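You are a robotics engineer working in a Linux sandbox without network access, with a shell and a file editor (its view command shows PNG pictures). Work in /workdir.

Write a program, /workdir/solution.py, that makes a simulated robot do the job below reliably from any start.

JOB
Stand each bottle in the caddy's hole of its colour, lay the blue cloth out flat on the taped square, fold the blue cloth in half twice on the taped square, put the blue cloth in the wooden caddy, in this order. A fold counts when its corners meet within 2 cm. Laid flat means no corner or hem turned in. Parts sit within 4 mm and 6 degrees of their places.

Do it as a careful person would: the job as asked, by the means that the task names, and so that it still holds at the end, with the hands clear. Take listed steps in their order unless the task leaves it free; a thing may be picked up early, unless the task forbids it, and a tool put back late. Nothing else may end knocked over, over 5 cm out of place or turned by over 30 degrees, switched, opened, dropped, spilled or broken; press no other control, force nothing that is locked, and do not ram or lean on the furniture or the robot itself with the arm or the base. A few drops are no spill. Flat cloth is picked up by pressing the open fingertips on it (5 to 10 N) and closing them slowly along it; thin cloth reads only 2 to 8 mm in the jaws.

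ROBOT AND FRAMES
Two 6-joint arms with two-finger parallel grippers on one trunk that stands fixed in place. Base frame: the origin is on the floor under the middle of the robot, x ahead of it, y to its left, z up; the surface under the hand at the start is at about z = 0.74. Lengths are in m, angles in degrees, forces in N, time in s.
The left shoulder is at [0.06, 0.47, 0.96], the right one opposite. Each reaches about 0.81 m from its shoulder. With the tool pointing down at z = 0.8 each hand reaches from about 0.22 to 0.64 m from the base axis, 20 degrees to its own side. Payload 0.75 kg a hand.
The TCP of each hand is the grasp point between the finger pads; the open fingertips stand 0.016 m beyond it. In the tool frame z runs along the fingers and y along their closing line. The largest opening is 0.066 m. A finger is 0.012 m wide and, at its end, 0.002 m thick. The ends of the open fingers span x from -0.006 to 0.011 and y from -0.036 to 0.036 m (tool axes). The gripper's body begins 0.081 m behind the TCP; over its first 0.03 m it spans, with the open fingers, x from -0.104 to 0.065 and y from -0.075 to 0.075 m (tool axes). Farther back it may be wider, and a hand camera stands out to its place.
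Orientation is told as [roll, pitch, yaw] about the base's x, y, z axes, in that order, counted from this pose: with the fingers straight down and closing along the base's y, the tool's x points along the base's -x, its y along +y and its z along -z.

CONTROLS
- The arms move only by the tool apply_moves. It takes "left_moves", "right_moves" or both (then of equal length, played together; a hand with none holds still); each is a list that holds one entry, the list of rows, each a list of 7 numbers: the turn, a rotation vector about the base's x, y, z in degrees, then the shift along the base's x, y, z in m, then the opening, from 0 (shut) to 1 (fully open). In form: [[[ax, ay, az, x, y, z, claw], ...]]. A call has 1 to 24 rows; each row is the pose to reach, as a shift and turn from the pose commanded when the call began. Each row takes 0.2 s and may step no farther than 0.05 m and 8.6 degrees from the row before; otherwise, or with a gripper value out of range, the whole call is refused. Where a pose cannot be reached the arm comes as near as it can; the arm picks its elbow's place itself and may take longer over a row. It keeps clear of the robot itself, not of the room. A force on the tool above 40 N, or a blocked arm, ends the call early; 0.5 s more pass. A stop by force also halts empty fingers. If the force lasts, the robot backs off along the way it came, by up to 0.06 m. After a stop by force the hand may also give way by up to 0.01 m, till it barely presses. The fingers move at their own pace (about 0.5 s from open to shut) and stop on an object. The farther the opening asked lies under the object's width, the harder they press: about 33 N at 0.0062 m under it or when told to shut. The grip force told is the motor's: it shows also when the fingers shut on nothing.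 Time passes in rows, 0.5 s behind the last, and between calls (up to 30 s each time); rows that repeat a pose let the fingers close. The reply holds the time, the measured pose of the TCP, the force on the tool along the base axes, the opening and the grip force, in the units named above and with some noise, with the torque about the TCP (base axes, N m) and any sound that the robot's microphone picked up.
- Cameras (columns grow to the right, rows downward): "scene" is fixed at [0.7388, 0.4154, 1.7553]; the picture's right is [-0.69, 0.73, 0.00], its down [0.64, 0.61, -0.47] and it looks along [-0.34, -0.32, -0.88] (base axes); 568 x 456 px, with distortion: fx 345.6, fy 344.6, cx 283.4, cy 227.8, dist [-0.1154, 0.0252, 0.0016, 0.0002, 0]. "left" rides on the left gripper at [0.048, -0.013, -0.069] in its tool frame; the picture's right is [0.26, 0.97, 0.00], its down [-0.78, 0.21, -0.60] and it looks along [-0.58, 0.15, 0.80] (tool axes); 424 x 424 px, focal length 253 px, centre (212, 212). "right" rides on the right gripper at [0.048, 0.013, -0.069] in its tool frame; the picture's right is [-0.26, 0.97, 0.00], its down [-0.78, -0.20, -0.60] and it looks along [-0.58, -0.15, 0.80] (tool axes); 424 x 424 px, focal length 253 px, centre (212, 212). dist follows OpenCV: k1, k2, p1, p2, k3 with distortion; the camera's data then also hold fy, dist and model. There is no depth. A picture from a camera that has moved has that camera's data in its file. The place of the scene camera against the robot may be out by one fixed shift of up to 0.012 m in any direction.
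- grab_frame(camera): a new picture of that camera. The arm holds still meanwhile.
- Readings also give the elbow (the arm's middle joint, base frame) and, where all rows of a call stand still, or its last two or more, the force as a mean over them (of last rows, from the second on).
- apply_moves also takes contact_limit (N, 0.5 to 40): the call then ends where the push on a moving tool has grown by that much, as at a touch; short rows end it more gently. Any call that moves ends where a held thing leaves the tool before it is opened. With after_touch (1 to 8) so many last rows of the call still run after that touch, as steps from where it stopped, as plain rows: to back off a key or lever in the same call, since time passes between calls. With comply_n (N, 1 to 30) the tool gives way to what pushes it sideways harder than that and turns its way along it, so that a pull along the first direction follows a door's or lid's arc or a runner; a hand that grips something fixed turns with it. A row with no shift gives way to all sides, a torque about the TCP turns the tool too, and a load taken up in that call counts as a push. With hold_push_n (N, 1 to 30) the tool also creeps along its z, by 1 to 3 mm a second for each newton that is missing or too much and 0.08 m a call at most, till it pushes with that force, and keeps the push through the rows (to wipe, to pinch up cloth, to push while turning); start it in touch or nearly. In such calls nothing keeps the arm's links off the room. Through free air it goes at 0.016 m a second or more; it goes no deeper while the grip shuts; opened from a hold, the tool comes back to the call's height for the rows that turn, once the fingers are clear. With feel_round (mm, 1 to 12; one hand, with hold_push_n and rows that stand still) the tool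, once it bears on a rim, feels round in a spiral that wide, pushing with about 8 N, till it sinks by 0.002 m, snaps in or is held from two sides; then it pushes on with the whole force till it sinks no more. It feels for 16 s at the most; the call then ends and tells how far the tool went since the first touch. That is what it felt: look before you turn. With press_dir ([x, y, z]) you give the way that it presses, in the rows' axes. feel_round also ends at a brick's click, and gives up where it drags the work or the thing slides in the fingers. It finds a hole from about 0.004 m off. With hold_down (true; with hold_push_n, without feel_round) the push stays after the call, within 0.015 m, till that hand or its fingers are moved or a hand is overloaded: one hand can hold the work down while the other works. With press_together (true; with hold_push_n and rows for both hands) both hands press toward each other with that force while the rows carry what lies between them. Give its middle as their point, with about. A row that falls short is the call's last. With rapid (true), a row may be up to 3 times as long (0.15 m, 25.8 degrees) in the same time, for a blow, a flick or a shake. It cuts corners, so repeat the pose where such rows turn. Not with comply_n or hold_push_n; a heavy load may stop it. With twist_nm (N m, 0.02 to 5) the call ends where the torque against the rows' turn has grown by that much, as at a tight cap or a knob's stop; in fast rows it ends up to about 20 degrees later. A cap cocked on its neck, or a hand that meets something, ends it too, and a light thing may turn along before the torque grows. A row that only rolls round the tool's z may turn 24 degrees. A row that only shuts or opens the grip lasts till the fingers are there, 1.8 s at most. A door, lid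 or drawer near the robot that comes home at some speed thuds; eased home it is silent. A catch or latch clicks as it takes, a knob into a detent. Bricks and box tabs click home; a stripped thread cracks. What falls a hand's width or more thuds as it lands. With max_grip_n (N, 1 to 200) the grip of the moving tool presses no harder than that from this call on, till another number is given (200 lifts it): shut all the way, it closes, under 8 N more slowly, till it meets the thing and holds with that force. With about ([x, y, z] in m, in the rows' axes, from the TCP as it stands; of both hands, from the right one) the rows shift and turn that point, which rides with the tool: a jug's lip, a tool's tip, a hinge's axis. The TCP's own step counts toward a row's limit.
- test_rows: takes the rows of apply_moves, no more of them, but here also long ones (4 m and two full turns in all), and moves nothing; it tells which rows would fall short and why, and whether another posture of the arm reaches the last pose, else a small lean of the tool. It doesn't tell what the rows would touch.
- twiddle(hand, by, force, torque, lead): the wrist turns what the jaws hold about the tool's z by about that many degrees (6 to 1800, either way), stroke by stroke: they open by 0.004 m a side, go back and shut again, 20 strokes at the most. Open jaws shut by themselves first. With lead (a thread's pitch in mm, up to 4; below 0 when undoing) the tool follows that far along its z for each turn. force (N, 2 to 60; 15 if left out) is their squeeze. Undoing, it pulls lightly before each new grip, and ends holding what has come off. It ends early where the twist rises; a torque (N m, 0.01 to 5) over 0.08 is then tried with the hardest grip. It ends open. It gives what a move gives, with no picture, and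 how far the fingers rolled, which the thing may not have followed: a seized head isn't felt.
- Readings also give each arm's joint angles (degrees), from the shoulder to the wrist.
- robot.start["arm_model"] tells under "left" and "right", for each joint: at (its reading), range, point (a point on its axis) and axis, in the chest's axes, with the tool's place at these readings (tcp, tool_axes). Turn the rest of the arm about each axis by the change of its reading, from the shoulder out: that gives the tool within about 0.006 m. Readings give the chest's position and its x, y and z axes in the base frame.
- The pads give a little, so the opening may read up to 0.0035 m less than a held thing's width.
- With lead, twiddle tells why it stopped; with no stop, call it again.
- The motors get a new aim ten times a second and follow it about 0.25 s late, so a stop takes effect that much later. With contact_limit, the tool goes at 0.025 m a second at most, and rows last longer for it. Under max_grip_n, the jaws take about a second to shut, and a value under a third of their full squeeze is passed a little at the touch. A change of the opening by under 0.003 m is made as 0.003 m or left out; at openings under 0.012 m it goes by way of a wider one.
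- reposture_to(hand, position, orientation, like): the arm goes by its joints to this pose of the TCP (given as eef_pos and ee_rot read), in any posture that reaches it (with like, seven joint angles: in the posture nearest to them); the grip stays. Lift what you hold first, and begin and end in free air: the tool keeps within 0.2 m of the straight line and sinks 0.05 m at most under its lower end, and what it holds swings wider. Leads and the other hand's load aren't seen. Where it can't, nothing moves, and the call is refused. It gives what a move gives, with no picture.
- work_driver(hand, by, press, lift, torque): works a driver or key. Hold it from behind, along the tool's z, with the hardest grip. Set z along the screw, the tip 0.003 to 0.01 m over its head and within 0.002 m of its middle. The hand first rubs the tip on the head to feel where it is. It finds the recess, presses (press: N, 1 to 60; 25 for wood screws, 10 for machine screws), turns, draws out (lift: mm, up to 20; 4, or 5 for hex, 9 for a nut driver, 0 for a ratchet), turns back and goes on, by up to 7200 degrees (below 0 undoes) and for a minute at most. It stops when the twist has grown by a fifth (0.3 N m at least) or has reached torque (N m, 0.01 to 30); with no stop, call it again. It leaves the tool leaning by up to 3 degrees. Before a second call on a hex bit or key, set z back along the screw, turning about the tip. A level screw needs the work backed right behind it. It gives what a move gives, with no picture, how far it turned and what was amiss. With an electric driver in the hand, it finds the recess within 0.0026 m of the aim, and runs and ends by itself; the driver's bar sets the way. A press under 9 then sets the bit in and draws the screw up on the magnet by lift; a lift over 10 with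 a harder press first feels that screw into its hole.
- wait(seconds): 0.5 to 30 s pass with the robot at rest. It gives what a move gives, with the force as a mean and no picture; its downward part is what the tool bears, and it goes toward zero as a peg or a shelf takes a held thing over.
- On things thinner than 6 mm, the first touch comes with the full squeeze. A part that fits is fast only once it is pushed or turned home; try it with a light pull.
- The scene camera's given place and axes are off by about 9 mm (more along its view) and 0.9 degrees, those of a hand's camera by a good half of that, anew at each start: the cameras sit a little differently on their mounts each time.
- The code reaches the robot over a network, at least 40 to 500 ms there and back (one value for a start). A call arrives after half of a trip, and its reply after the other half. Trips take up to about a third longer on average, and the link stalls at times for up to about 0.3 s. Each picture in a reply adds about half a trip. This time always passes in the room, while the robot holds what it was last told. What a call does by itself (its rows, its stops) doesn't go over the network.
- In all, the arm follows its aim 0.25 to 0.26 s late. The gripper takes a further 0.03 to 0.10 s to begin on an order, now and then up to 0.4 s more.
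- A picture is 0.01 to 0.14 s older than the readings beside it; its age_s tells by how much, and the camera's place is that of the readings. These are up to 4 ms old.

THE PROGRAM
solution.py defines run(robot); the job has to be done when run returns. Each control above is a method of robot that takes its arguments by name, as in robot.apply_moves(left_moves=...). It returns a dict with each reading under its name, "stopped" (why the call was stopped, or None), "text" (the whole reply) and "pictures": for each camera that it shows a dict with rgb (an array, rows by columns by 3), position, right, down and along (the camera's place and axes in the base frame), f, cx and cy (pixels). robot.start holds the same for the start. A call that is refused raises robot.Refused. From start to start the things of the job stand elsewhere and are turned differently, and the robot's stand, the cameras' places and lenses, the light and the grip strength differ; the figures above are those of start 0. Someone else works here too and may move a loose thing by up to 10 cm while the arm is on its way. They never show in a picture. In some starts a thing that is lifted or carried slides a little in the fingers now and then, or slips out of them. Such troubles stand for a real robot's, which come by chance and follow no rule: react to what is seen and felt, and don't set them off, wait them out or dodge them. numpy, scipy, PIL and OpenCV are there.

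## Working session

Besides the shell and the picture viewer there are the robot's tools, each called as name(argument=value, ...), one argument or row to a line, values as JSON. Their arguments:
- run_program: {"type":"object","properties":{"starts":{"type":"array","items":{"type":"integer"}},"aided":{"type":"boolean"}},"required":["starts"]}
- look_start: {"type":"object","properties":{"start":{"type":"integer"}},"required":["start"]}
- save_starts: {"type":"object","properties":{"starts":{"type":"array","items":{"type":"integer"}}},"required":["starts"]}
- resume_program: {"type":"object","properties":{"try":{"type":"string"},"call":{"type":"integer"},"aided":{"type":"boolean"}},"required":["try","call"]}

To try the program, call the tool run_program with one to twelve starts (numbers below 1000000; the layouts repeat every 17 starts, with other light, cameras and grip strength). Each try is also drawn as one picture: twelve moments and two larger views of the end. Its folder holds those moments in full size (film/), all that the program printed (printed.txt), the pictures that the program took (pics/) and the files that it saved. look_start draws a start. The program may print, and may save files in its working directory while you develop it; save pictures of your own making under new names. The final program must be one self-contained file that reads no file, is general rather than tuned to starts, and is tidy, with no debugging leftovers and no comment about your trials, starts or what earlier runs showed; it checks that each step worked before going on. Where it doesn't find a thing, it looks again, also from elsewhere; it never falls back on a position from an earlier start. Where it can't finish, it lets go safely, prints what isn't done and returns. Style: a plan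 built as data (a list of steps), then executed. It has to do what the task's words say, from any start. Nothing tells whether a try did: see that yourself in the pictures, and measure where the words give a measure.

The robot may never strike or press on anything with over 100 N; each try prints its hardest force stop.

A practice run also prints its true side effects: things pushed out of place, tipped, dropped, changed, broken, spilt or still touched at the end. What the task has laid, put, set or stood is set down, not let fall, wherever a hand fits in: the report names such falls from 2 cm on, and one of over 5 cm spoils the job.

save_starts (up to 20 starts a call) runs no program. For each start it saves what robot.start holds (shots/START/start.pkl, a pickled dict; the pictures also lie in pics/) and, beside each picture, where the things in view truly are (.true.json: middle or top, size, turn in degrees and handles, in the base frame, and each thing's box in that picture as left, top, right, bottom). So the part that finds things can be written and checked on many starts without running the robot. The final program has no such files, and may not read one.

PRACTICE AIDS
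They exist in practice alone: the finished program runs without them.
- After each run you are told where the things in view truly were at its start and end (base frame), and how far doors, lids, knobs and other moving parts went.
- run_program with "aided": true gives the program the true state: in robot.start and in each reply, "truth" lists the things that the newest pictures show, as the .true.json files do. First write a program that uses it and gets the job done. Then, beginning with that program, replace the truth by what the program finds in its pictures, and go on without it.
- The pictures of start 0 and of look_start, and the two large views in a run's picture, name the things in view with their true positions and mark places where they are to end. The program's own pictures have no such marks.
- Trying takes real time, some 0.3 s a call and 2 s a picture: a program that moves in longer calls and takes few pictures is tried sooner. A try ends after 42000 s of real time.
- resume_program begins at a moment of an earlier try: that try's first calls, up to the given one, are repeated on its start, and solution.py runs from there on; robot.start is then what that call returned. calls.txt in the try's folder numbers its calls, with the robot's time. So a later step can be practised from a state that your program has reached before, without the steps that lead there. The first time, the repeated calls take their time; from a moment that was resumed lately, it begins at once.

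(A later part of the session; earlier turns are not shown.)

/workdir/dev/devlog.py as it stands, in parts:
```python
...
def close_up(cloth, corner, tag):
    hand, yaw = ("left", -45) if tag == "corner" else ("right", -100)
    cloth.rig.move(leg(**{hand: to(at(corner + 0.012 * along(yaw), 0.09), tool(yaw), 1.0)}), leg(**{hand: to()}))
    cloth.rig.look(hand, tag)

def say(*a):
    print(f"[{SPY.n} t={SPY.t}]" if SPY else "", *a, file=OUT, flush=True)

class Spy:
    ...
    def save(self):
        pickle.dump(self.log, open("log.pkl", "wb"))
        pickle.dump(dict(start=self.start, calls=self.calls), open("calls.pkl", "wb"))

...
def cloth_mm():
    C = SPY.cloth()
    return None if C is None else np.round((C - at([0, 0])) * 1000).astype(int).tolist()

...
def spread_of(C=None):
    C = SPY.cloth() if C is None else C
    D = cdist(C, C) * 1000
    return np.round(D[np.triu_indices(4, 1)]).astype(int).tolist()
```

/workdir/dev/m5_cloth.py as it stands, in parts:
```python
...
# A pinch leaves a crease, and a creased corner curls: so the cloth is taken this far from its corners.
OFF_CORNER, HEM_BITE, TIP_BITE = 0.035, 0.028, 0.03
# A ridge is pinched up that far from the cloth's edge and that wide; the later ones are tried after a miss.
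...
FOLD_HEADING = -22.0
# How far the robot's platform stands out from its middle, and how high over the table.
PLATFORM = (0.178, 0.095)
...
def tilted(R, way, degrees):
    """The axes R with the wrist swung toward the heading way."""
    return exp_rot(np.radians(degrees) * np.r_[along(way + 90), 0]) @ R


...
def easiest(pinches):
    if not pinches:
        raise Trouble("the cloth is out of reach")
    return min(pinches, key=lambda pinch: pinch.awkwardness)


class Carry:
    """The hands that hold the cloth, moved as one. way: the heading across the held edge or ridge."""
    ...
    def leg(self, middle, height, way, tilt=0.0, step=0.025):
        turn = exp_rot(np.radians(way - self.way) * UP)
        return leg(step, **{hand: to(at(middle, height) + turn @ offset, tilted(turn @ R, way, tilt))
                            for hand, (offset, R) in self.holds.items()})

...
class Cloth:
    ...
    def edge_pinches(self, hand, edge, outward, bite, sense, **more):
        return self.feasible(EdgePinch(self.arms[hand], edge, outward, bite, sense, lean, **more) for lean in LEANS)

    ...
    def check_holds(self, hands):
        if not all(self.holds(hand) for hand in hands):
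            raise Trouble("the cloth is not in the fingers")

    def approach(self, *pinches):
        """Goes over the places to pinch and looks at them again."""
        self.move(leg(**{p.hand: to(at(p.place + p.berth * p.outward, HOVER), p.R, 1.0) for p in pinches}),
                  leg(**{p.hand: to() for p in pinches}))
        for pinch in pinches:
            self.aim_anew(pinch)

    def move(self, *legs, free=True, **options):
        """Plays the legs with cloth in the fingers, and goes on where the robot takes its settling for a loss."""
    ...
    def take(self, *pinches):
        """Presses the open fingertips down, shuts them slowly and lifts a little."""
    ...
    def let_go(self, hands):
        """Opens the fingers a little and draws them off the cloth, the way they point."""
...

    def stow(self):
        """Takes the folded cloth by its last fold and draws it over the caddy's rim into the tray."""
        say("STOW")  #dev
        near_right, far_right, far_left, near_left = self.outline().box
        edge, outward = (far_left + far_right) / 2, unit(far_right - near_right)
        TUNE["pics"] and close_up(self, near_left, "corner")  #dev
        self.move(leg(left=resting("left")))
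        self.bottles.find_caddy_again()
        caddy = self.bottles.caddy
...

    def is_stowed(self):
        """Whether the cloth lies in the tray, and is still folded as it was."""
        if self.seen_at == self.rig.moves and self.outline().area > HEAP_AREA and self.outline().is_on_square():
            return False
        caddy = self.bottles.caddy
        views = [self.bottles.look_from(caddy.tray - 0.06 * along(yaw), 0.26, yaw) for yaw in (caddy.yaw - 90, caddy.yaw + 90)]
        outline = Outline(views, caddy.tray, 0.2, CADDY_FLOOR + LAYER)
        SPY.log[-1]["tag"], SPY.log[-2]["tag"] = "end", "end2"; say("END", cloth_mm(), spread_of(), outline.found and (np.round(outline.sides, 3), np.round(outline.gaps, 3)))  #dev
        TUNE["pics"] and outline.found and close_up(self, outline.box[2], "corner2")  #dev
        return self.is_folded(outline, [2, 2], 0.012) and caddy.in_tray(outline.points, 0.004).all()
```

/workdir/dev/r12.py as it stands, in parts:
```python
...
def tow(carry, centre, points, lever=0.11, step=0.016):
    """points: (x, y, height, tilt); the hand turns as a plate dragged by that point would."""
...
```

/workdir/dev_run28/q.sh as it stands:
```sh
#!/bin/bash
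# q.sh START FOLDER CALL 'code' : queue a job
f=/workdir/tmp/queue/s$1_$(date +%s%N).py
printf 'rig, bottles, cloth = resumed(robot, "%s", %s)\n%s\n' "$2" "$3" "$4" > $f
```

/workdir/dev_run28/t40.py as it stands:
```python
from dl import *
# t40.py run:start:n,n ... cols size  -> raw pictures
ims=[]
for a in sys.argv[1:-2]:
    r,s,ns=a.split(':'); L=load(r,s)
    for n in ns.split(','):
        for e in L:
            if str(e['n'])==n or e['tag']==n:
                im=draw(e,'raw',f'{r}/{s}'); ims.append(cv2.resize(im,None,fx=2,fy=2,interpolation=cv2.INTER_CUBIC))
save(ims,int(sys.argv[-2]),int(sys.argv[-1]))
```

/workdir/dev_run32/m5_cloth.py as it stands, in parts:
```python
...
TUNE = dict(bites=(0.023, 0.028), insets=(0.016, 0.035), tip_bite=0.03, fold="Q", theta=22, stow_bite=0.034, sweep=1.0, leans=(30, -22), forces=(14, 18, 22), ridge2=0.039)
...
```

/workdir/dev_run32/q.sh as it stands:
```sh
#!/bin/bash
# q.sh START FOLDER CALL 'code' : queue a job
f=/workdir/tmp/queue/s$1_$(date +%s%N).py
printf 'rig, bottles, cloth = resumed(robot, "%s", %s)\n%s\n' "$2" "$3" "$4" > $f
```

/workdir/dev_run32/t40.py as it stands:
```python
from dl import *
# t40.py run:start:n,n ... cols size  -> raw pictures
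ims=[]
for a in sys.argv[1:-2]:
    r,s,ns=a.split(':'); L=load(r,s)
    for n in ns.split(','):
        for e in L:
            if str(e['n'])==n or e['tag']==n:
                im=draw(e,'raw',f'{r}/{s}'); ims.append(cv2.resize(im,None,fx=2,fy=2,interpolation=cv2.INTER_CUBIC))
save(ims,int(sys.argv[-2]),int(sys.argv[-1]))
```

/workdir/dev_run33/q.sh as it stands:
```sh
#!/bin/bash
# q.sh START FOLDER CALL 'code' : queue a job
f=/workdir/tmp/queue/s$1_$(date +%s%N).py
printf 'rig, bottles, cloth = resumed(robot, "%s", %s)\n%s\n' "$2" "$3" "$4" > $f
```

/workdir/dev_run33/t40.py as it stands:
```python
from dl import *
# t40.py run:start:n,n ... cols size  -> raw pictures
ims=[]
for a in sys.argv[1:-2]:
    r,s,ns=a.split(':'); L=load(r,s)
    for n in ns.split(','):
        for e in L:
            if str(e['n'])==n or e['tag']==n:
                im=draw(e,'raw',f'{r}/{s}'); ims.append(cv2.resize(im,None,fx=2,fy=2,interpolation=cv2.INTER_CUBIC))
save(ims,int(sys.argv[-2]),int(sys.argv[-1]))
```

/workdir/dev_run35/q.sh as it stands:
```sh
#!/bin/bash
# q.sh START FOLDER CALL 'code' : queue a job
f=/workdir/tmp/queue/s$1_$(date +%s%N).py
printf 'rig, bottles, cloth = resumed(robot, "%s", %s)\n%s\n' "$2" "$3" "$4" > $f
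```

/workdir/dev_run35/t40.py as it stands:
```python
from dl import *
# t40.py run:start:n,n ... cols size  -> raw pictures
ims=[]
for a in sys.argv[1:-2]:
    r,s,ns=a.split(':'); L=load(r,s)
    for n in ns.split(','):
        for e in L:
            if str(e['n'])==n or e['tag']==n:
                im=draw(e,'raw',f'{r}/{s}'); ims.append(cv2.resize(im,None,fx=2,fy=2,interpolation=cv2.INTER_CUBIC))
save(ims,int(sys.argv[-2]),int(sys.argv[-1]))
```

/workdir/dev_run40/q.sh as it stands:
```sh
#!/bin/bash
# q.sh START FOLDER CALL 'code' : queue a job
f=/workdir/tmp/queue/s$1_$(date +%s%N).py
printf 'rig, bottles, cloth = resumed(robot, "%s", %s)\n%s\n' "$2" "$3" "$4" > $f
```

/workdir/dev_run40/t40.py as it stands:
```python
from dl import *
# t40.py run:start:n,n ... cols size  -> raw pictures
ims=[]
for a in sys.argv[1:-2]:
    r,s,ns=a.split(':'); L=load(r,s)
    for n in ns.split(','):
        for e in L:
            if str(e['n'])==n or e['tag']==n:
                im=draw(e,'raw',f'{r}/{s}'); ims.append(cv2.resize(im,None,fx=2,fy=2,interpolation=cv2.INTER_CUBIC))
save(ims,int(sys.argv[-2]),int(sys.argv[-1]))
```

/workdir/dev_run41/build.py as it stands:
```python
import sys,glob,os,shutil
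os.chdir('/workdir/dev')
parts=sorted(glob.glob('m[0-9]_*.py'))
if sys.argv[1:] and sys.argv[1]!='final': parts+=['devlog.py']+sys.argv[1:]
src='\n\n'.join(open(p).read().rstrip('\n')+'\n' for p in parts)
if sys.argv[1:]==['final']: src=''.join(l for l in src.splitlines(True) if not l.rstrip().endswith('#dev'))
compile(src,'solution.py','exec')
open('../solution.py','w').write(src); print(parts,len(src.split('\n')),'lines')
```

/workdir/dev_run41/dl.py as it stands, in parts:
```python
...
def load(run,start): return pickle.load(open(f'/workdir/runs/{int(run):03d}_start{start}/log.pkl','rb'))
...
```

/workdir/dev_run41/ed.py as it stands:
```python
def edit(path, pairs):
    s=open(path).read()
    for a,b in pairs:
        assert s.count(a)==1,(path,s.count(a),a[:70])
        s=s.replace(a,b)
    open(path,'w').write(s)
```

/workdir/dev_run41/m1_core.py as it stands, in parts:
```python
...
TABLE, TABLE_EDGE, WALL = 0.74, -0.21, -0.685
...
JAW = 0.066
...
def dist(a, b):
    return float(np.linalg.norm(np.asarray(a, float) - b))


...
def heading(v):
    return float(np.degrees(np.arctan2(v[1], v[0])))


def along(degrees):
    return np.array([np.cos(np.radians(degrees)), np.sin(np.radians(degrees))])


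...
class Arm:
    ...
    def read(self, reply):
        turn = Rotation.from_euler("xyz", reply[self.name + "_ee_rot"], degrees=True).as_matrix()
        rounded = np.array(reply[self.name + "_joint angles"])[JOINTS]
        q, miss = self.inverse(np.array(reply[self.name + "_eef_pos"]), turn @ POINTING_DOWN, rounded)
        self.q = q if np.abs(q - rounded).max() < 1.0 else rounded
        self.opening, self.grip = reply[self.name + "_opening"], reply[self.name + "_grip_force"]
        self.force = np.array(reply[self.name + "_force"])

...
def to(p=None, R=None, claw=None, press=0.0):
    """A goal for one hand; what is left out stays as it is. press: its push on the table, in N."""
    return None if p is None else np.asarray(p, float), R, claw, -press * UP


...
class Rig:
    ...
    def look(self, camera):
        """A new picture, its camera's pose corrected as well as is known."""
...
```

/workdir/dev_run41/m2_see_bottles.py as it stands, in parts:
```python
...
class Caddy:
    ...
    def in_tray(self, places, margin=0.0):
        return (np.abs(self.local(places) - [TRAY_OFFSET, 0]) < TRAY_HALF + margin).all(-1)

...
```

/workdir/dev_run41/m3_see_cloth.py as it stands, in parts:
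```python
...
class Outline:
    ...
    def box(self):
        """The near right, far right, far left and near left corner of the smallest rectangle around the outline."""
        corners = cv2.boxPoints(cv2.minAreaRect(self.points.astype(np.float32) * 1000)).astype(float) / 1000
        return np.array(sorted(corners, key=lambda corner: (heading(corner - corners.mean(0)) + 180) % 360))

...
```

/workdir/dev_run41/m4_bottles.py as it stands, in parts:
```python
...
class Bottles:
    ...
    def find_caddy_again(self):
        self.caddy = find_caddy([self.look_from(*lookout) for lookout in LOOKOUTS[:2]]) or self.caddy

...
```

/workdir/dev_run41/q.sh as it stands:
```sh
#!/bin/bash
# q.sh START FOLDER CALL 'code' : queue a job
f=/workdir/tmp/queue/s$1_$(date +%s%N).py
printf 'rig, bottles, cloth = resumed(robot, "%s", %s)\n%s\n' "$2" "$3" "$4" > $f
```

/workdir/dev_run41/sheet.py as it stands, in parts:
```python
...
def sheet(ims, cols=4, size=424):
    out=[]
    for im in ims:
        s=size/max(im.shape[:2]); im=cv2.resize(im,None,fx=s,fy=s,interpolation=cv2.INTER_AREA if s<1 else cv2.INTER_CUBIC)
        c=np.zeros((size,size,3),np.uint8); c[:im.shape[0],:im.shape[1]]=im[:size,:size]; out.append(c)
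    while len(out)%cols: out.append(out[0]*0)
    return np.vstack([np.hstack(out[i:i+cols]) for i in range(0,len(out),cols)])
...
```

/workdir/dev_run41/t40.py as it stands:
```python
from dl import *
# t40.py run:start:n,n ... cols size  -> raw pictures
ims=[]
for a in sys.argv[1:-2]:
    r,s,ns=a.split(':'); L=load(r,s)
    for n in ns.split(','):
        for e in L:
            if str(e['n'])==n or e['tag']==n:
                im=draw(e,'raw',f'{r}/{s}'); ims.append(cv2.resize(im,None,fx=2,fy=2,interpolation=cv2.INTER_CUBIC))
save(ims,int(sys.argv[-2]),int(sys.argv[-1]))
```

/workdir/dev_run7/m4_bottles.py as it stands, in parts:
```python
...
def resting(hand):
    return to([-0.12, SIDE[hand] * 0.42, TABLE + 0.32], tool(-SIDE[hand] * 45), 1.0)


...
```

View /workdir/tmp/sheet.png

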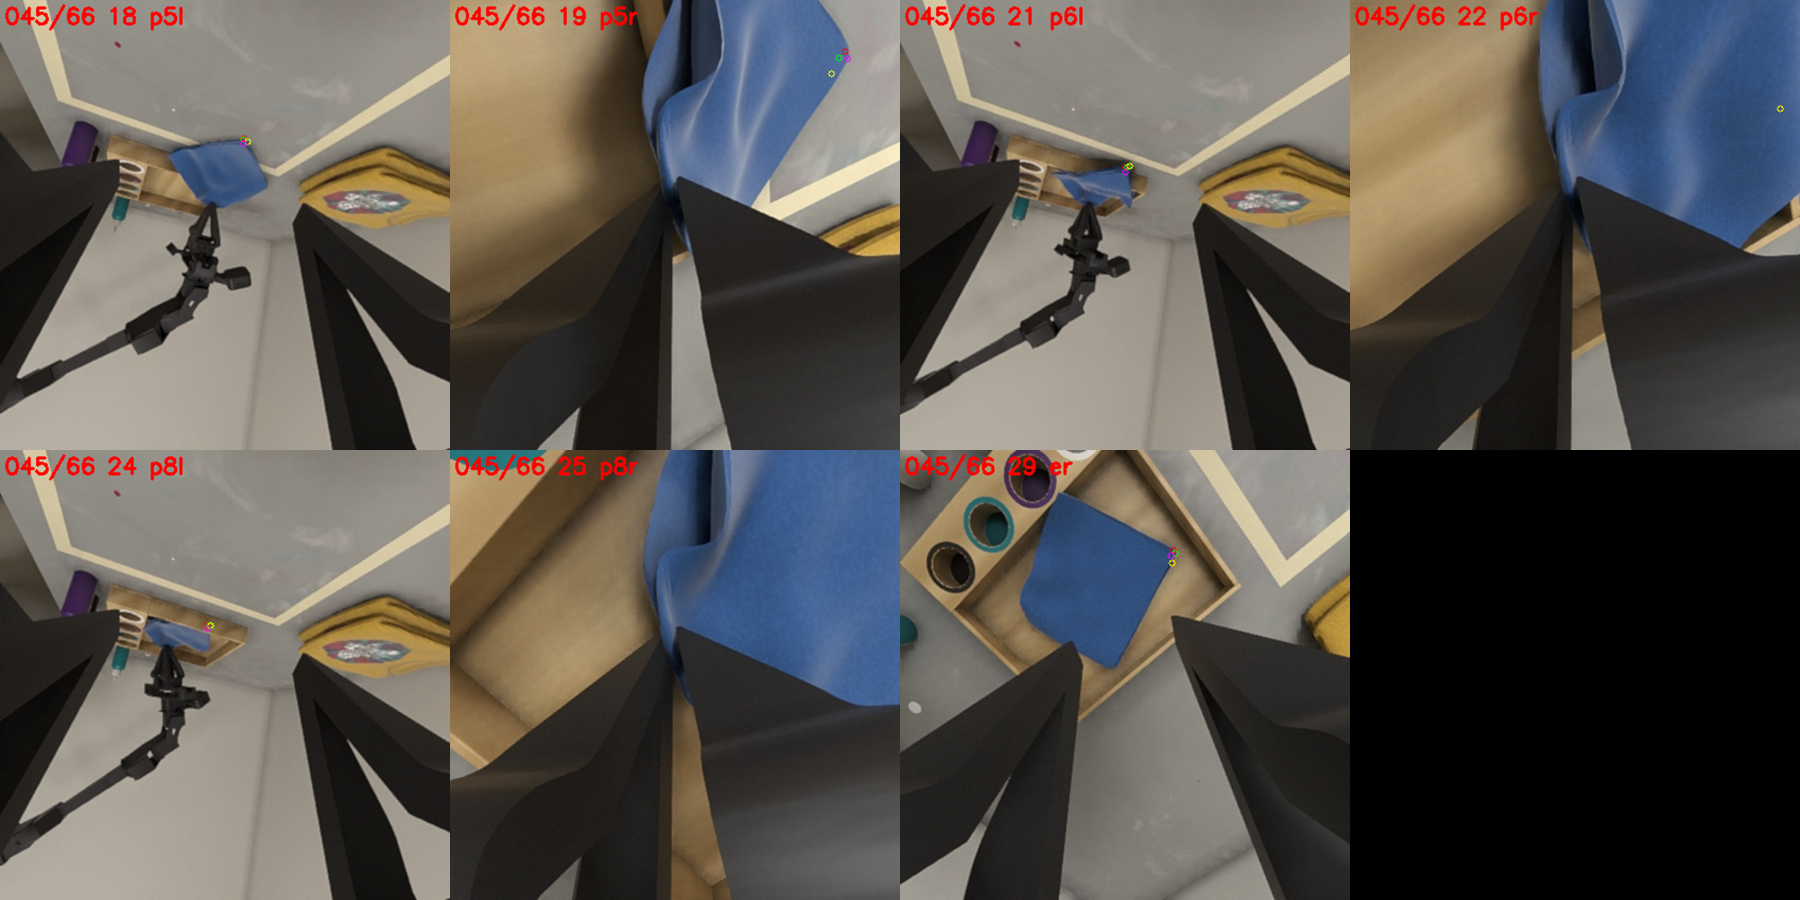

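```bash
cd /workdir/dev; cat > t92.py <<'E'
import numpy as np, json, glob
def sim(pts,start=(0.006,-0.042),h0=-46,lever=0.11):
    p=np.array(start); u=np.array([np.cos(np.radians(h0)),np.sin(np.radians(h0))]); mx=0; out=[]
    for q in map(np.array,pts):
        d=(q-p)/20
        for _ in range(20):
            p=p+d; u=u+(d-(d@u)*u)/lever; u/=np.linalg.norm(u)
            c=p-0.057*u; n=np.array([-u[1],u[0]]); s=c+0.097*n
            if s[0]>mx: mx,my=s
        out.append(round(np.degrees(np.arctan2(u[1],u[0]))))
    cs=np.array([c+0.095*u,c+0.095*n,c-0.095*u,c-0.095*n])
    print(out,'max x',round(mx,3),'at y',round(my,3),'final x',cs[:,0].min().round(3),cs[:,0].max().round(3),'y',cs[:,1].min().round(3),cs[:,1].max().round(3),'reach',max(np.hypot(q[0]+.37,q[1]+.47) for q in pts).round(3))
sim([(0.06,-0.09),(0.095,-0.15),(0.095,-0.187),(0.09,-0.212),(0.078,-0.255),(0.05,-0.32),(0.012,-0.382),(0.008,-0.388)])
sim([(0.07,-0.06),(0.125,-0.115),(0.13,-0.17),(0.115,-0.215),(0.095,-0.26),(0.06,-0.32),(0.015,-0.385)])
sim([(0.07,-0.06),(0.115,-0.1),(0.12,-0.17),(0.117,-0.215),(0.108,-0.26),(0.08,-0.33),(0.01,-0.392)])
sim([(0.07,-0.06),(0.11,-0.1),(0.112,-0.17),(0.11,-0.215),(0.106,-0.26),(0.09,-0.345),(0.008,-0.395)])
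sim([(0.07,-0.06),(0.105,-0.1),(0.105,-0.17),(0.105,-0.215),(0.105,-0.26),(0.1,-0.36),(0.008,-0.4)])
sim([(0.07,-0.06),(0.1,-0.1),(0.1,-0.17),(0.1,-0.215),(0.1,-0.26),(0.085,-0.36),(0.01,-0.4)])
seen={}
for f in sorted(glob.glob('/workdir/shots/*/pics/*scene*.true.json'))[:17]:
    T=json.load(open(f)); T=T if isinstance(T,list) else T.get('things',T)
    sq=[t for t in T if t['name']=='taped square'][0]['top']
    print(f.split('/')[3],[(t['name'],np.round(np.array(t.get('centre',t.get('top')))[:2]-sq[:2],3).tolist(),t.get('size')) for t in T if 'bottle' not in t['name'] and t['name'] not in('taped square','wooden caddy') and np.array(t.get('centre',t.get('top')))[1]<0.1])
E
python3 t92.py | cut -c1-250
```

```text
[-44, -51, -62, -70, -81, -96, -108, -109] max x 0.165 at y -0.184 final x -0.063 0.117 y -0.424 -0.245 reach 0.574
[-32, -39, -56, -73, -87, -103, -114] max x 0.192 at y -0.153 final x -0.049 0.125 y -0.42 -0.246 reach 0.609
[-32, -36, -59, -70, -81, -96, -120] max x 0.194 at y -0.188 final x -0.044 0.121 y -0.425 -0.26 reach 0.61
[-32, -37, -60, -71, -79, -91, -123] max x 0.191 at y -0.218 final x -0.041 0.119 y -0.427 -0.268 reach 0.606
[-32, -39, -62, -71, -77, -87, -126] max x 0.194 at y -0.298 final x -0.036 0.118 y -0.431 -0.276 reach 0.602
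[-32, -40, -62, -72, -78, -90, -121] max x 0.185 at y -0.239 final x -0.041 0.121 y -0.432 -0.27 reach 0.601
0 []
1 []
10 [('folded yellow t-shirt', [0.323, -0.113], [0.189, 0.229, 0.021])]
11 []
12 [('folded yellow t-shirt', [0.323, -0.113], [0.189, 0.229, 0.021]), ('folded yellow t-shirt', [0.321, -0.11], [0.189, 0.229, 0.021])]
13 []
14 []
15 [('folded yellow t-shirt', [0.323, -0.113], [0.189, 0.229, 0.021])]
16 []
2 []
3 [('folded yellow t-shirt', [0.323, -0.113], [0.189, 0.229, 0.021]), ('folded yellow t-shirt', [0.321, -0.11], [0.189, 0.229, 0.021])]
4 []
5 []
6 [('folded yellow t-shirt', [0.323, -0.113], [0.189, 0.229, 0.021]), ('folded yellow t-shirt', [0.321, -0.11], [0.189, 0.229, 0.021])]
7 []
8 []
9 []
```

```bash
cd /workdir/dev; python3 - <<'E'
import re
from ed import edit
s=open('m5_cloth.py').read()
i=s.index('    def stow(self):'); j=s.index('    def is_stowed(self):')
new='''    def tow(self, arm, way, path):
        """The legs that drag the cloth along a path by one corner; the hand turns with the cloth as it trails behind."""
        carry, here, legs = Carry([arm], way), np.r_[arm.aim[0][:2], arm.aim[0][2] - TABLE, 0, 0], []
        for goal in path:
            steps = int(np.ceil(dist(here[:3], goal[:3]) / 0.016))
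            stride = (goal - here) / steps
            for _ in range(steps):
                here, way = here + stride, heading(TOW_LEVER * along(way) + stride[:2])
                p, R, _, _ = carry.leg(here[:2], here[2], way, here[3])[0][arm.name]
                legs.append(leg(**{arm.name: to(p, tilted(R, way + 90, here[4]))}))
        return legs

    def stow(self):
        """Takes the folded cloth by the corner where its folds meet, and draws it over the caddy's rim into the tray."""
        say("STOW")  #dev
        outline = self.outline()
        corner, outward = outline.box[1], along(outline.skew - 45)
        vertex = next((vertex for vertex in outline.vertices if dist(vertex.place, corner) < 0.015), None)
        self.move(leg(left=resting("left")))
        self.bottles.find_caddy_again()
        caddy, bite = self.bottles.caddy, CORNER_BITE + 0.005 * (self.misses % 3)
        pinch = easiest(self.edge_pinches("right", vertex.place if vertex else corner, outward, bite, -1,
                                          layers=4, vertex=vertex, margin=0.01))
        pinch.sweep, pinch.catch = 1.0, (0.0025, JAW)
        self.approach(pinch)
        self.take(pinch)
        legs = self.tow(pinch.arm, heading(outward),
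                        [np.r_[caddy.tray + x * along(caddy.yaw) + y * along(caddy.yaw + 90), rest] for x, y, *rest in TOWPATH])
        self.move(*legs[:len(legs) // 2])
        TUNE["pics"] and (self.rig.look("right", "hangr"), say("   hang", cloth_mm(), spread_of()))  #dev
        self.check_holds(["right"])
        self.move(*legs[len(legs) // 2:], free=False)
        self.let_go(["right"])

'''
s=s[:i]+new+s[j:]
open('m5_cloth.py','w').write(s)
edit('m5_cloth.py',[
("OFF_CORNER, HEM_BITE, TIP_BITE = 0.035, 0.028, 0.03","OFF_CORNER, HEM_BITE, TIP_BITE, CORNER_BITE = 0.035, 0.028, 0.03, 0.034"),
("# How far the robot's platform stands","""# The way into the tray, told from its middle: x, y, height, and the wrist's tilt ahead and away from the bottles.
# It runs in along the far wall and then across, which leaves the trailing cloth square with the tray.
TOWPATH = ((0.065, 0.25, 0.025, 20, 0), (0.067, 0.165, 0.032, 20, 0), (0.065, 0.138, 0.05, 20, 0), (0.061, 0.09, 0.05, 20, 0),
           (0.042, 0.01, 0.045, 10, 10), (-0.027, -0.042, 0.028, 0, 22), (-0.031, -0.046, 0.016, 0, 22))
TOW_LEVER = 0.095
# How far the robot's platform stands"""),
("""        TUNE["pics"] and outline.found and close_up(self, outline.box[2], "corner2")  #dev
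""",""),
("caddy.in_tray(outline.points, 0.004).all()","caddy.in_tray(outline.points, 0.012).all()"),
])
E
grep -n "def in_tray" -A4 m2_see_bottles.py; grep -n "def find_caddy_again" -A16 m4_bottles.py
python3 build.py r12.py rq.py
./q.sh 66 042_start66 28 'TUNE.update(pics=True); cloth.bottles.find_caddy_again = lambda: None; cloth.stow(); say(cloth.is_stowed())'
```

```text
272:    def in_tray(self, places, margin=0.0):
273-        return (np.abs(self.local(places) - [TRAY_OFFSET, 0]) < TRAY_HALF + margin).all(-1)
274-
275-    def surface(self, places, margin=0.0):
276-        """How high over the table a thing comes to rest at each of the places."""
62:    def find_caddy_again(self):
63-        self.caddy = find_caddy([self.look_from(*lookout) for lookout in LOOKOUTS[:2]]) or self.caddy
64-
65-    def best_yaw(self, place, floor, colour, liked):
66-        """The heading with which hand and camera keep best clear of the other bottles."""
67-        def merit(yaw):
68-            p, R = self.carrying(place, floor, yaw)[:2] if self.holds() else (at(place, floor + GRIP_HEIGHT), tool(yaw))
69-            sight = np.linspace(p + R @ (self.arm.mount[0] - TIP), at(place - 0.025 * along(yaw), RIM), 6)
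70-            room = self.clearance(np.vstack([hand_shape(p, R, WIDE_OF_BOTTLE), sight]), colour)
71-            return min(room, 0.016) - 2e-5 * abs(yaw - liked) - 0.01 * (not self.arm.reaches(p, R))
72-
73-        return max(self.arm.facing(place) + np.arange(-150, 151, 10), key=merit)
74-
75-    def close_in(self, colour):
76-        """Goes over a bottle and makes sure that it has not been moved meanwhile."""
77-        place = self.loose[colour]
78-        yaw = self.best_yaw(place, 0.0, colour, self.arm.facing(place) + 40)
['m1_core.py', 'm2_see_bottles.py', 'm3_see_cloth.py', 'm4_bottles.py', 'm5_cloth.py', 'm6_plan.py', 'devlog.py', 'r12.py', 'rq.py'] 2403 lines
```

resume_program(
  try="042_start66",
  call=143,
  aided=true,
)

```text
start 66: the program ran to its end; ended at 273 s after 23 calls; force stops 0; side effects: none; picture: runs/046_start66/film.png
truly, at the start (base frame, m): white squeeze bottle middle [0.272, -0.4, 0.794], turned -113.0 degrees; violet squeeze bottle middle [0.293, -0.238, 0.794], turned -23.0 degrees; teal squeeze bottle middle [0.356, -0.541, 0.794], turned 86.0 degrees; black squeeze bottle middle [0.291, -0.303, 0.794], turned 178.0 degrees; blue cloth middle [0.6, 0.326, 0.761], its own corners [[0.62, 0.335, 0.741], [0.66, 0.24, 0.766], [0.644, 0.33, 0.785], [0.509, 0.393, 0.741]], 25% lying open; taped square top [0.432, 0.0, 0.74], turned -90.0 degrees; wooden caddy top [0.475, -0.35, 0.745], turned -90.0 degrees; wooden caddy middle [0.447, -0.35, 0.756], turned -90.0 degrees; yellow t-shirt middle [0.367, 0.338, 0.762], its own corners (two of the hem, then the upper outer ends) [[0.344, 0.389, 0.743], [0.373, 0.334, 0.742], [0.305, 0.306, 0.741], [0.482, 0.382, 0.741]], the middle of its top edge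 [0.402, 0.293, 0.742], 22% lying open
truly, at the end (base frame, m): white squeeze bottle middle [0.272, -0.4, 0.794], turned -113.0 degrees; violet squeeze bottle middle [0.293, -0.238, 0.794], turned -23.0 degrees; teal squeeze bottle middle [0.356, -0.541, 0.794], turned 86.0 degrees; black squeeze bottle middle [0.291, -0.303, 0.794], turned 178.0 degrees; blue cloth middle [0.485, -0.351, 0.749], its own corners [[0.537, -0.281, 0.753], [0.548, -0.285, 0.756], [0.553, -0.291, 0.746], [0.533, -0.283, 0.755]], 28% lying open; taped square top [0.432, 0.0, 0.74], turned -90.0 degrees; wooden caddy top [0.475, -0.35, 0.745], turned -90.0 degrees; wooden caddy middle [0.447, -0.35, 0.756], turned -90.0 degrees; canvas post middle [0.342, 0.506, 0.766], turned 180.0 degrees; yellow t-shirt middle [0.367, 0.338, 0.762], its own corners (two of the hem, then the upper outer ends) [[0.344, 0.389, 0.743], [0.373, 0.334, 0.742], [0.305, 0.306, 0.741], [0.482, 0.382, 0.741]], the middle of its top edge [0.402, 0.293, 0.742], 22% lying open; canvas post middle [0.392, 0.506, 0.766], turned 180.0 degrees; steel ball middle [0.342, 0.554, 0.76], turned 180.0 degrees; canvas post middle [0.442, 0.506, 0.766], turned 180.0 degrees; steel ball middle [0.392, 0.554, 0.76], turned -180.0 degrees; steel ball middle [0.442, 0.554, 0.76], turned -180.0 degrees; canvas post middle [0.492, 0.506, 0.766], turned 180.0 degrees
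```

```bash
cd /workdir/dev; grep -v "settle\|press" /workdir/runs/046_start66/out.txt | cut -c1-200|tail -n +3; python3 t40.py 046:66:hover,hangr,end,end2 4 450
```

```text
[4 t=239.6] SURVEY open 0.27 [[-105, 69, 4], [-101, 68, 1], [-92, 71, 1], [-100, 67, 9]] area 0.25 [[144, 129], -5, [4, 7, 8, 5]]
[7 t=244.8]    vertex shift right [1.1 2.2]
[12 t=252.4]    shut right lean 0 op 4.8 grip 15.1 off [ 0.5 -1.1  1.9] slid [-12.3  13.9] F 9.4 9.6
[14 t=253.3]    hold right op 4.6 grip 15.0 corners at [147, 144, 140, 143]
[16 t=257.5]    hang [[92, -75, 5], [95, -76, 2], [103, -80, 1], [95, -79, 9]] [4, 13, 6, 9, 8, 11]
[17 t=261.8]    set [[104, -282, 13], [116, -286, 16], [120, -291, 6], [101, -283, 15]] [13, 20, 4, 12, 15, 22] tilt [[-15.0, 15.0]]
[23 t=273.3] END [[105, -281, 13], [116, -285, 16], [121, -291, 6], [101, -283, 15]] [12, 20, 5, 13, 15, 23] (array([0.14 , 0.139]), array([0.011, 0.011, 0.006, 0.003]))
[23 t=273.3]    excess [2, 2] [10.8  2.8] fill 0.934 gaps [11. 11.  6.  3.]
[23 t=273.3] False
[23 t=273.3] real seconds 193
```

View /workdir/tmp/sheet.png

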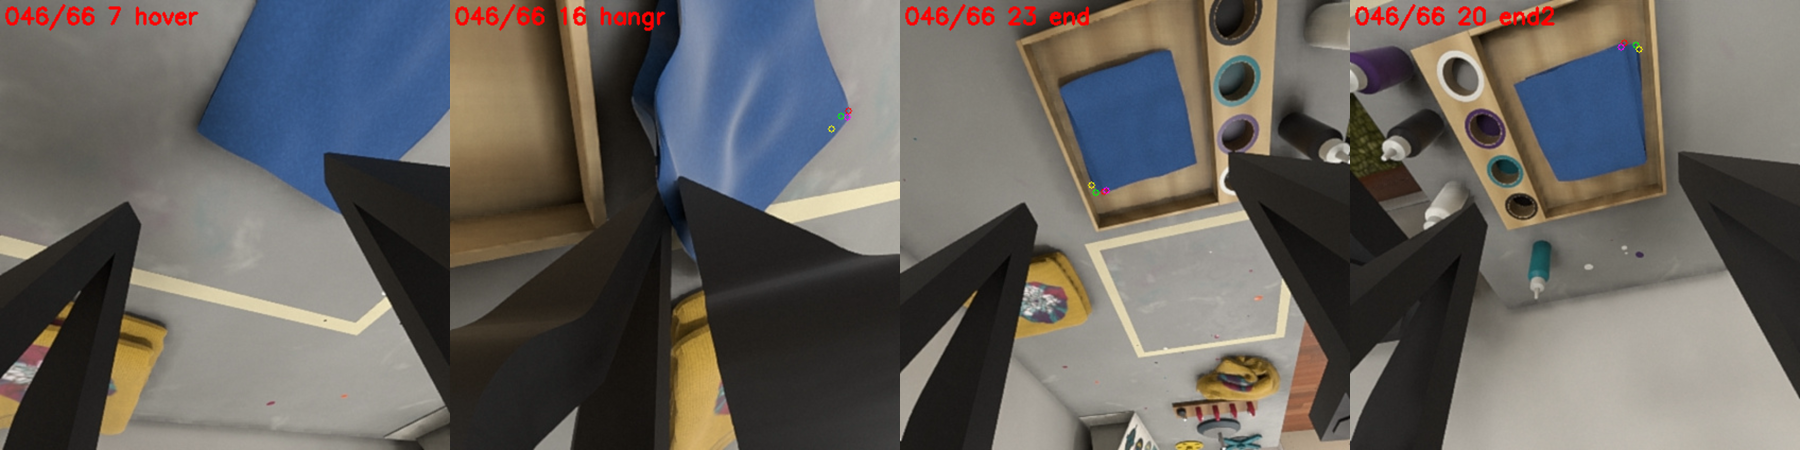

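```bash
cd /workdir/dev; 
./q.sh 66 042_start66 28 'stow_x(cloth, "ridge", [(0.055,-0.02,0.025,15),(0.07,-0.09,0.026,20),(0.058,-0.16,0.035,25),(0.052,-0.19,0.058,25),(0.046,-0.25,0.058,25),(0.043,-0.32,0.042,25),(0.043,-0.388,0.028,25),(0.043,-0.396,0.016,25)], bite=0.028, watch=(3,4,5))'
./q.sh 66 042_start66 28 'stow_x(cloth, "corner", [(0.065,-0.085,0.025,15),(0.07,-0.14,0.028,20),(0.062,-0.187,0.034,20),(0.058,-0.212,0.055,20),(0.054,-0.26,0.06,20),(0.046,-0.33,0.052,15,5),(0.036,-0.395,0.03,10,10),(0.035,-0.402,0.016,10,10)], watch=(5,6))'
```

```text
(no output)
```

resume_program(
  try="042_start66",
  call=143,
  aided=true,
)

```text
start 66: the program ran to its end; ended at 273 s after 33 calls; force stops 0; side effects: none; picture: runs/047_start66/film.png
truly, at the start (base frame, m): white squeeze bottle middle [0.272, -0.4, 0.794], turned -113.0 degrees; violet squeeze bottle middle [0.293, -0.238, 0.794], turned -23.0 degrees; teal squeeze bottle middle [0.356, -0.541, 0.794], turned 86.0 degrees; black squeeze bottle middle [0.291, -0.303, 0.794], turned 178.0 degrees; blue cloth middle [0.6, 0.326, 0.761], its own corners [[0.62, 0.335, 0.741], [0.66, 0.24, 0.766], [0.644, 0.33, 0.785], [0.509, 0.393, 0.741]], 25% lying open; taped square top [0.432, 0.0, 0.74], turned -90.0 degrees; wooden caddy top [0.475, -0.35, 0.745], turned -90.0 degrees; wooden caddy middle [0.447, -0.35, 0.756], turned -90.0 degrees; yellow t-shirt middle [0.367, 0.338, 0.762], its own corners (two of the hem, then the upper outer ends) [[0.344, 0.389, 0.743], [0.373, 0.334, 0.742], [0.305, 0.306, 0.741], [0.482, 0.382, 0.741]], the middle of its top edge [0.402, 0.293, 0.742], 22% lying open
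truly, at the end (base frame, m): white squeeze bottle middle [0.272, -0.4, 0.794], turned -113.0 degrees; violet squeeze bottle middle [0.293, -0.238, 0.794], turned -23.0 degrees; teal squeeze bottle middle [0.356, -0.541, 0.794], turned 86.0 degrees; black squeeze bottle middle [0.291, -0.303, 0.794], turned 178.0 degrees; blue cloth middle [0.484, -0.348, 0.749], its own corners [[0.546, -0.28, 0.753], [0.549, -0.283, 0.751], [0.551, -0.29, 0.746], [0.522, -0.285, 0.753]], 27% lying open; taped square top [0.432, 0.0, 0.74], turned -90.0 degrees; wooden caddy top [0.475, -0.35, 0.745], turned -90.0 degrees; wooden caddy middle [0.447, -0.35, 0.756], turned -90.0 degrees; canvas post middle [0.342, 0.506, 0.766], turned 180.0 degrees; yellow t-shirt middle [0.367, 0.338, 0.762], its own corners (two of the hem, then the upper outer ends) [[0.344, 0.389, 0.743], [0.373, 0.334, 0.742], [0.305, 0.306, 0.741], [0.482, 0.382, 0.741]], the middle of its top edge [0.402, 0.293, 0.742], 22% lying open; canvas post middle [0.392, 0.506, 0.766], turned 180.0 degrees; steel ball middle [0.342, 0.554, 0.76], turned 180.0 degrees; canvas post middle [0.442, 0.506, 0.766], turned 180.0 degrees; steel ball middle [0.392, 0.554, 0.76], turned -180.0 degrees; steel ball middle [0.442, 0.554, 0.76], turned -180.0 degrees; canvas post middle [0.492, 0.506, 0.766], turned 180.0 degrees
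```

resume_program(
  try="042_start66",
  call=143,
  aided=true,
)

```text
start 66: the program ran to its end; ended at 270 s after 29 calls; force stops 0; side effects: none; picture: runs/048_start66/film.png
truly, at the start (base frame, m): white squeeze bottle middle [0.272, -0.4, 0.794], turned -113.0 degrees; violet squeeze bottle middle [0.293, -0.238, 0.794], turned -23.0 degrees; teal squeeze bottle middle [0.356, -0.541, 0.794], turned 86.0 degrees; black squeeze bottle middle [0.291, -0.303, 0.794], turned 178.0 degrees; blue cloth middle [0.6, 0.326, 0.761], its own corners [[0.62, 0.335, 0.741], [0.66, 0.24, 0.766], [0.644, 0.33, 0.785], [0.509, 0.393, 0.741]], 25% lying open; taped square top [0.432, 0.0, 0.74], turned -90.0 degrees; wooden caddy top [0.475, -0.35, 0.745], turned -90.0 degrees; wooden caddy middle [0.447, -0.35, 0.756], turned -90.0 degrees; yellow t-shirt middle [0.367, 0.338, 0.762], its own corners (two of the hem, then the upper outer ends) [[0.344, 0.389, 0.743], [0.373, 0.334, 0.742], [0.305, 0.306, 0.741], [0.482, 0.382, 0.741]], the middle of its top edge [0.402, 0.293, 0.742], 22% lying open
truly, at the end (base frame, m): white squeeze bottle middle [0.272, -0.4, 0.794], turned -113.0 degrees; violet squeeze bottle middle [0.293, -0.238, 0.794], turned -23.0 degrees; teal squeeze bottle middle [0.356, -0.541, 0.794], turned 86.0 degrees; black squeeze bottle middle [0.291, -0.303, 0.794], turned 178.0 degrees; blue cloth middle [0.473, -0.35, 0.751], its own corners [[0.478, -0.261, 0.751], [0.48, -0.261, 0.748], [0.487, -0.267, 0.746], [0.48, -0.265, 0.755]], 26% lying open; taped square top [0.432, 0.0, 0.74], turned -90.0 degrees; wooden caddy top [0.475, -0.35, 0.745], turned -90.0 degrees; wooden caddy middle [0.447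, -0.35, 0.756], turned -90.0 degrees; canvas post middle [0.342, 0.506, 0.766], turned 180.0 degrees; yellow t-shirt middle [0.367, 0.338, 0.762], its own corners (two of the hem, then the upper outer ends) [[0.344, 0.389, 0.743], [0.373, 0.334, 0.742], [0.305, 0.306, 0.741], [0.482, 0.382, 0.741]], the middle of its top edge [0.402, 0.293, 0.742], 22% lying open; canvas post middle [0.392, 0.506, 0.766], turned 180.0 degrees; steel ball middle [0.342, 0.554, 0.76], turned 180.0 degrees; canvas post middle [0.442, 0.506, 0.766], turned 180.0 degrees; steel ball middle [0.392, 0.554, 0.76], turned -180.0 degrees; steel ball middle [0.442, 0.554, 0.76], turned -180.0 degrees; canvas post middle [0.492, 0.506, 0.766], turned 180.0 degrees
```

```bash
cd /workdir/dev; for r in 047 048; do grep "shut\|snap\|Trace\|Error" /workdir/runs/${r}_start66/out.txt | cut -c1-200; done; python3 t40.py 047:66:p3r,p4l,p4r,p5l,p5r,er 048:66:p5l,p6l,p6r,er 5 400
```

```text
[13 t=252.4]    shut right lean 16 op 5.0 grip 14.0 off [-1.2  0.   2.8] slid [-14.7   0.1] F 10.0 2.7
[16 t=253.9]    snap p0 [[-113, 58, 7], [-109, 58, 3], [-101, 61, 1], [-99, 43, 7]] [6, 14, 21, 9, 18, 19] op 4.2
[20 t=259.1]    snap p3 [[76, -33, 7], [78, -36, 4], [84, -42, 1], [64, -57, 6]] [5, 13, 27, 9, 25, 25] op 4.2
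[23 t=260.6]    snap p4 [[98, -84, 7], [99, -87, 3], [104, -94, 1], [82, -105, 6]] [5, 13, 26, 9, 25, 25] op 4.2
[26 t=262.4]    snap p5 [[107, -149, 6], [108, -152, 3], [111, -160, 1], [88, -167, 6]] [4, 13, 26, 9, 25, 25] op 4.2
[29 t=265.5]    snap p8 [[113, -280, 13], [117, -283, 11], [119, -290, 6], [88, -289, 13]] [5, 14, 27, 9, 30, 32] op 4.2
[33 t=272.5]    snap e [[114, -280, 13], [117, -283, 11], [119, -290, 6], [90, -285, 13]] [5, 13, 25, 9, 27, 30] op 32.8
[12 t=251.6]    shut right lean 0 op 3.6 grip 15.0 off [-0.7 -0.   1.9] slid [-11.8  13.5] F 14.5 9.1
[15 t=252.6]    snap p0 [[-96, 60, 4], [-92, 60, 1], [-84, 62, 1], [-92, 59, 8]] [5, 13, 6, 8, 7, 11] op 3.6
[19 t=258.9]    snap p5 [[41, -130, 3], [44, -133, 1], [52, -137, 1], [44, -133, 7]] [5, 13, 6, 9, 6, 11] op 3.6
[22 t=260.8]    snap p6 [[41, -229, 56], [43, -228, 53], [51, -230, 47], [44, -232, 57]] [4, 13, 4, 10, 6, 12] op 3.6
[25 t=262.9]    snap p8 [[48, -258, 11], [50, -259, 8], [57, -265, 6], [50, -262, 15]] [4, 12, 6, 9, 8, 12] op 3.6
[29 t=269.6]    snap e [[46, -261, 11], [48, -261, 8], [55, -267, 6], [48, -265, 15]] [4, 12, 6, 9, 8, 12] op 31.6
```

View /workdir/tmp/sheet.png

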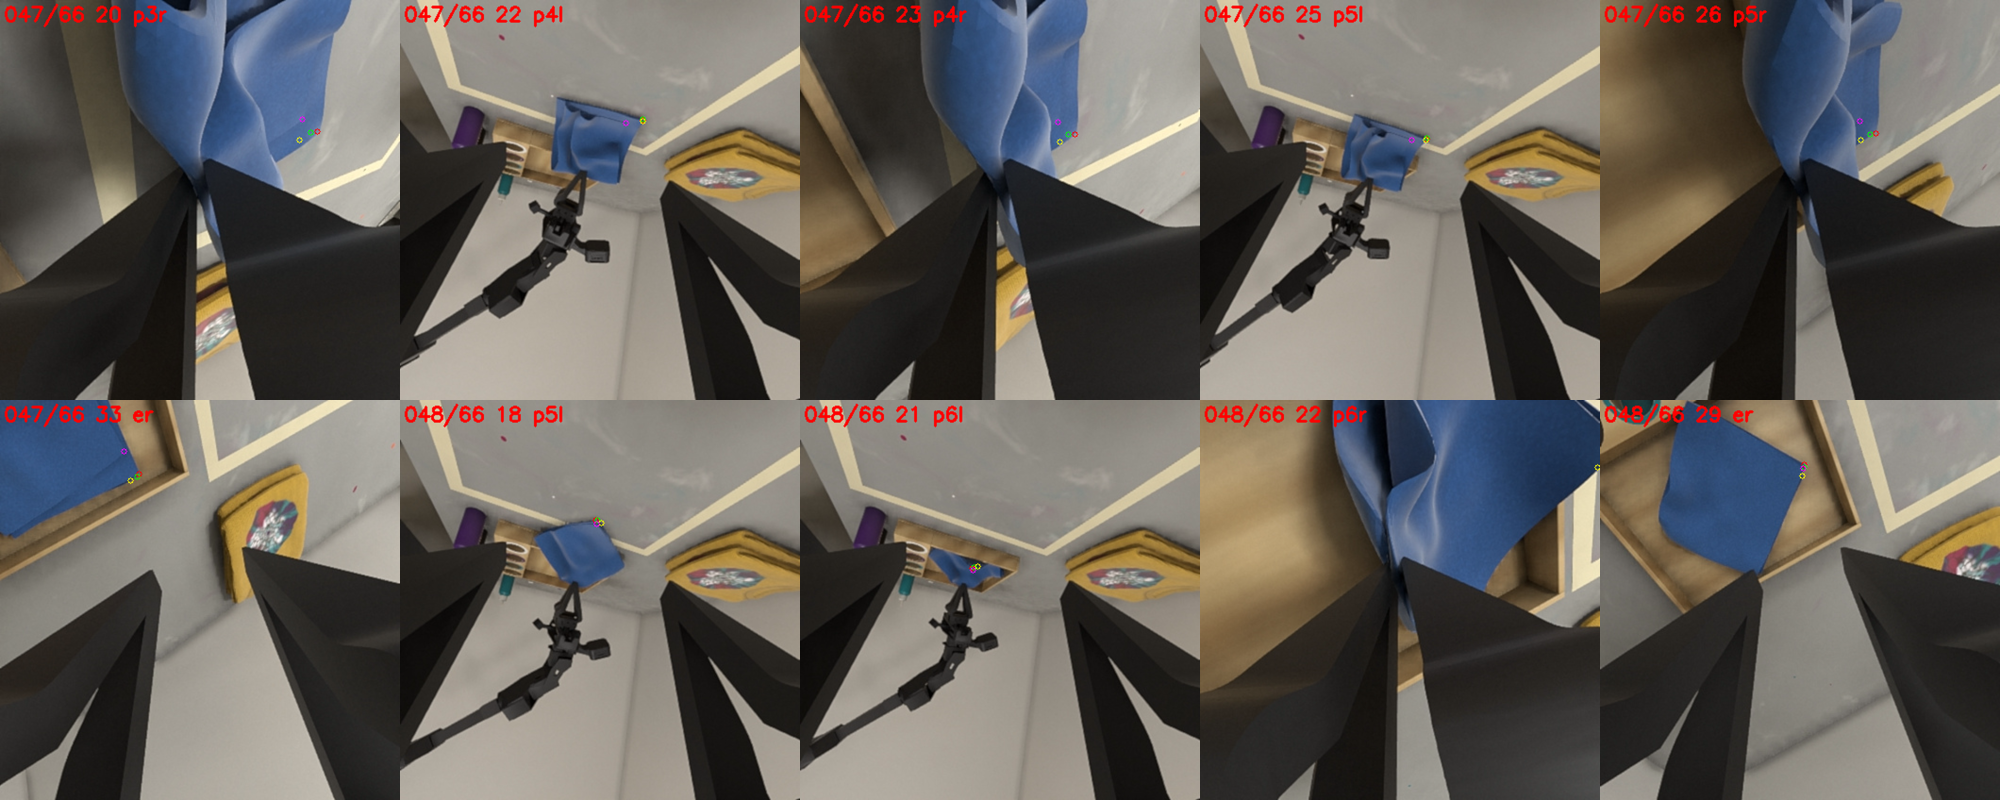

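```bash
cd /workdir/dev; ls /workdir/runs/048_start66/film | tail -4; python3 - <<'E'
from PIL import Image
im=Image.open('/workdir/runs/048_start66/film.png'); print(im.size)
w,h=im.size
im.crop((0,int(h*0.55),w,h)).save('/workdir/tmp/sheet.png')
E
```

```text
08_263s.png
09_263s.png
10_270s.png
11_270s.png
(1280, 1000)
```

View /workdir/tmp/sheet.png

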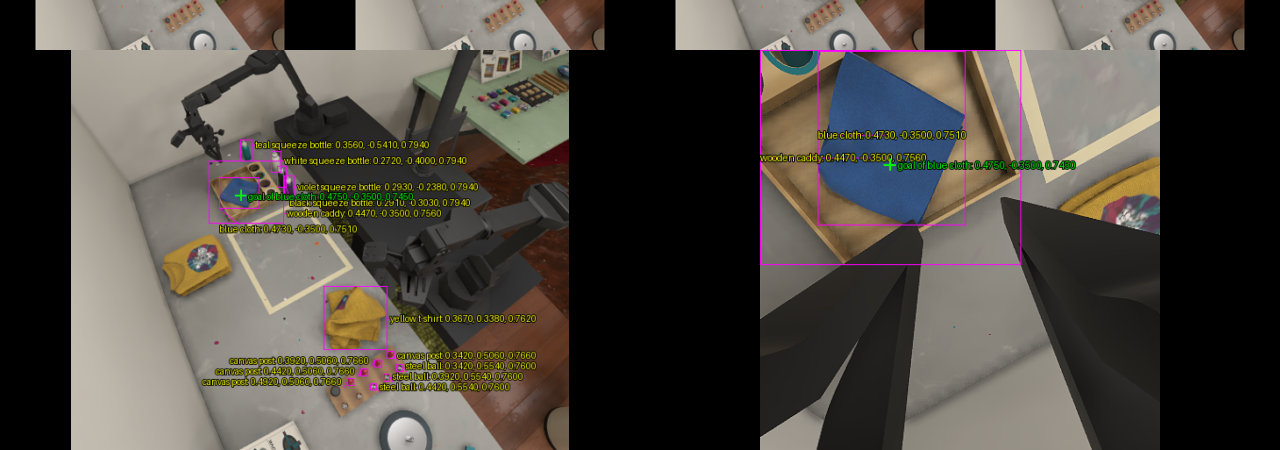

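```bash
cd /workdir/dev; python3 - <<'E'
exec(open('t92.py').read().split('sim([')[0])
sim([(0.074,-0.075),(0.108,-0.13),(0.109,-0.187),(0.104,-0.212),(0.092,-0.255),(0.064,-0.32),(0.024,-0.388),(0.021,-0.393)])
sim([(0.08,-0.07),(0.118,-0.12),(0.117,-0.187),(0.109,-0.212),(0.093,-0.255),(0.061,-0.32),(0.022,-0.388),(0.019,-0.393)])
sim([(0.065,-0.085),(0.07,-0.14),(0.062,-0.187),(0.058,-0.212),(0.054,-0.26),(0.046,-0.33),(0.036,-0.395),(0.035,-0.402)])
E
./q.sh 66 042_start66 28 'stow_x(cloth, "corner", [(0.08,-0.07,0.025,15),(0.118,-0.12,0.028,20),(0.117,-0.187,0.034,20),(0.109,-0.212,0.055,20),(0.093,-0.255,0.06,20),(0.061,-0.32,0.052,10,10),(0.022,-0.388,0.03,0,20),(0.019,-0.393,0.016,0,20)], watch=(6,))'
```

```text
[-36, -46, -63, -70, -82, -97, -109, -109] max x 0.18 at y -0.182 final x -0.05 0.13 y -0.429 -0.25 reach 0.594
[-33, -42, -63, -72, -85, -100, -110, -111] max x 0.185 at y -0.162 final x -0.05 0.128 y -0.429 -0.251 reach 0.602
[-41, -58, -72, -77, -84, -90, -94, -94] max x 0.144 at y -0.213 final x -0.056 0.134 y -0.44 -0.25 reach 0.581
```

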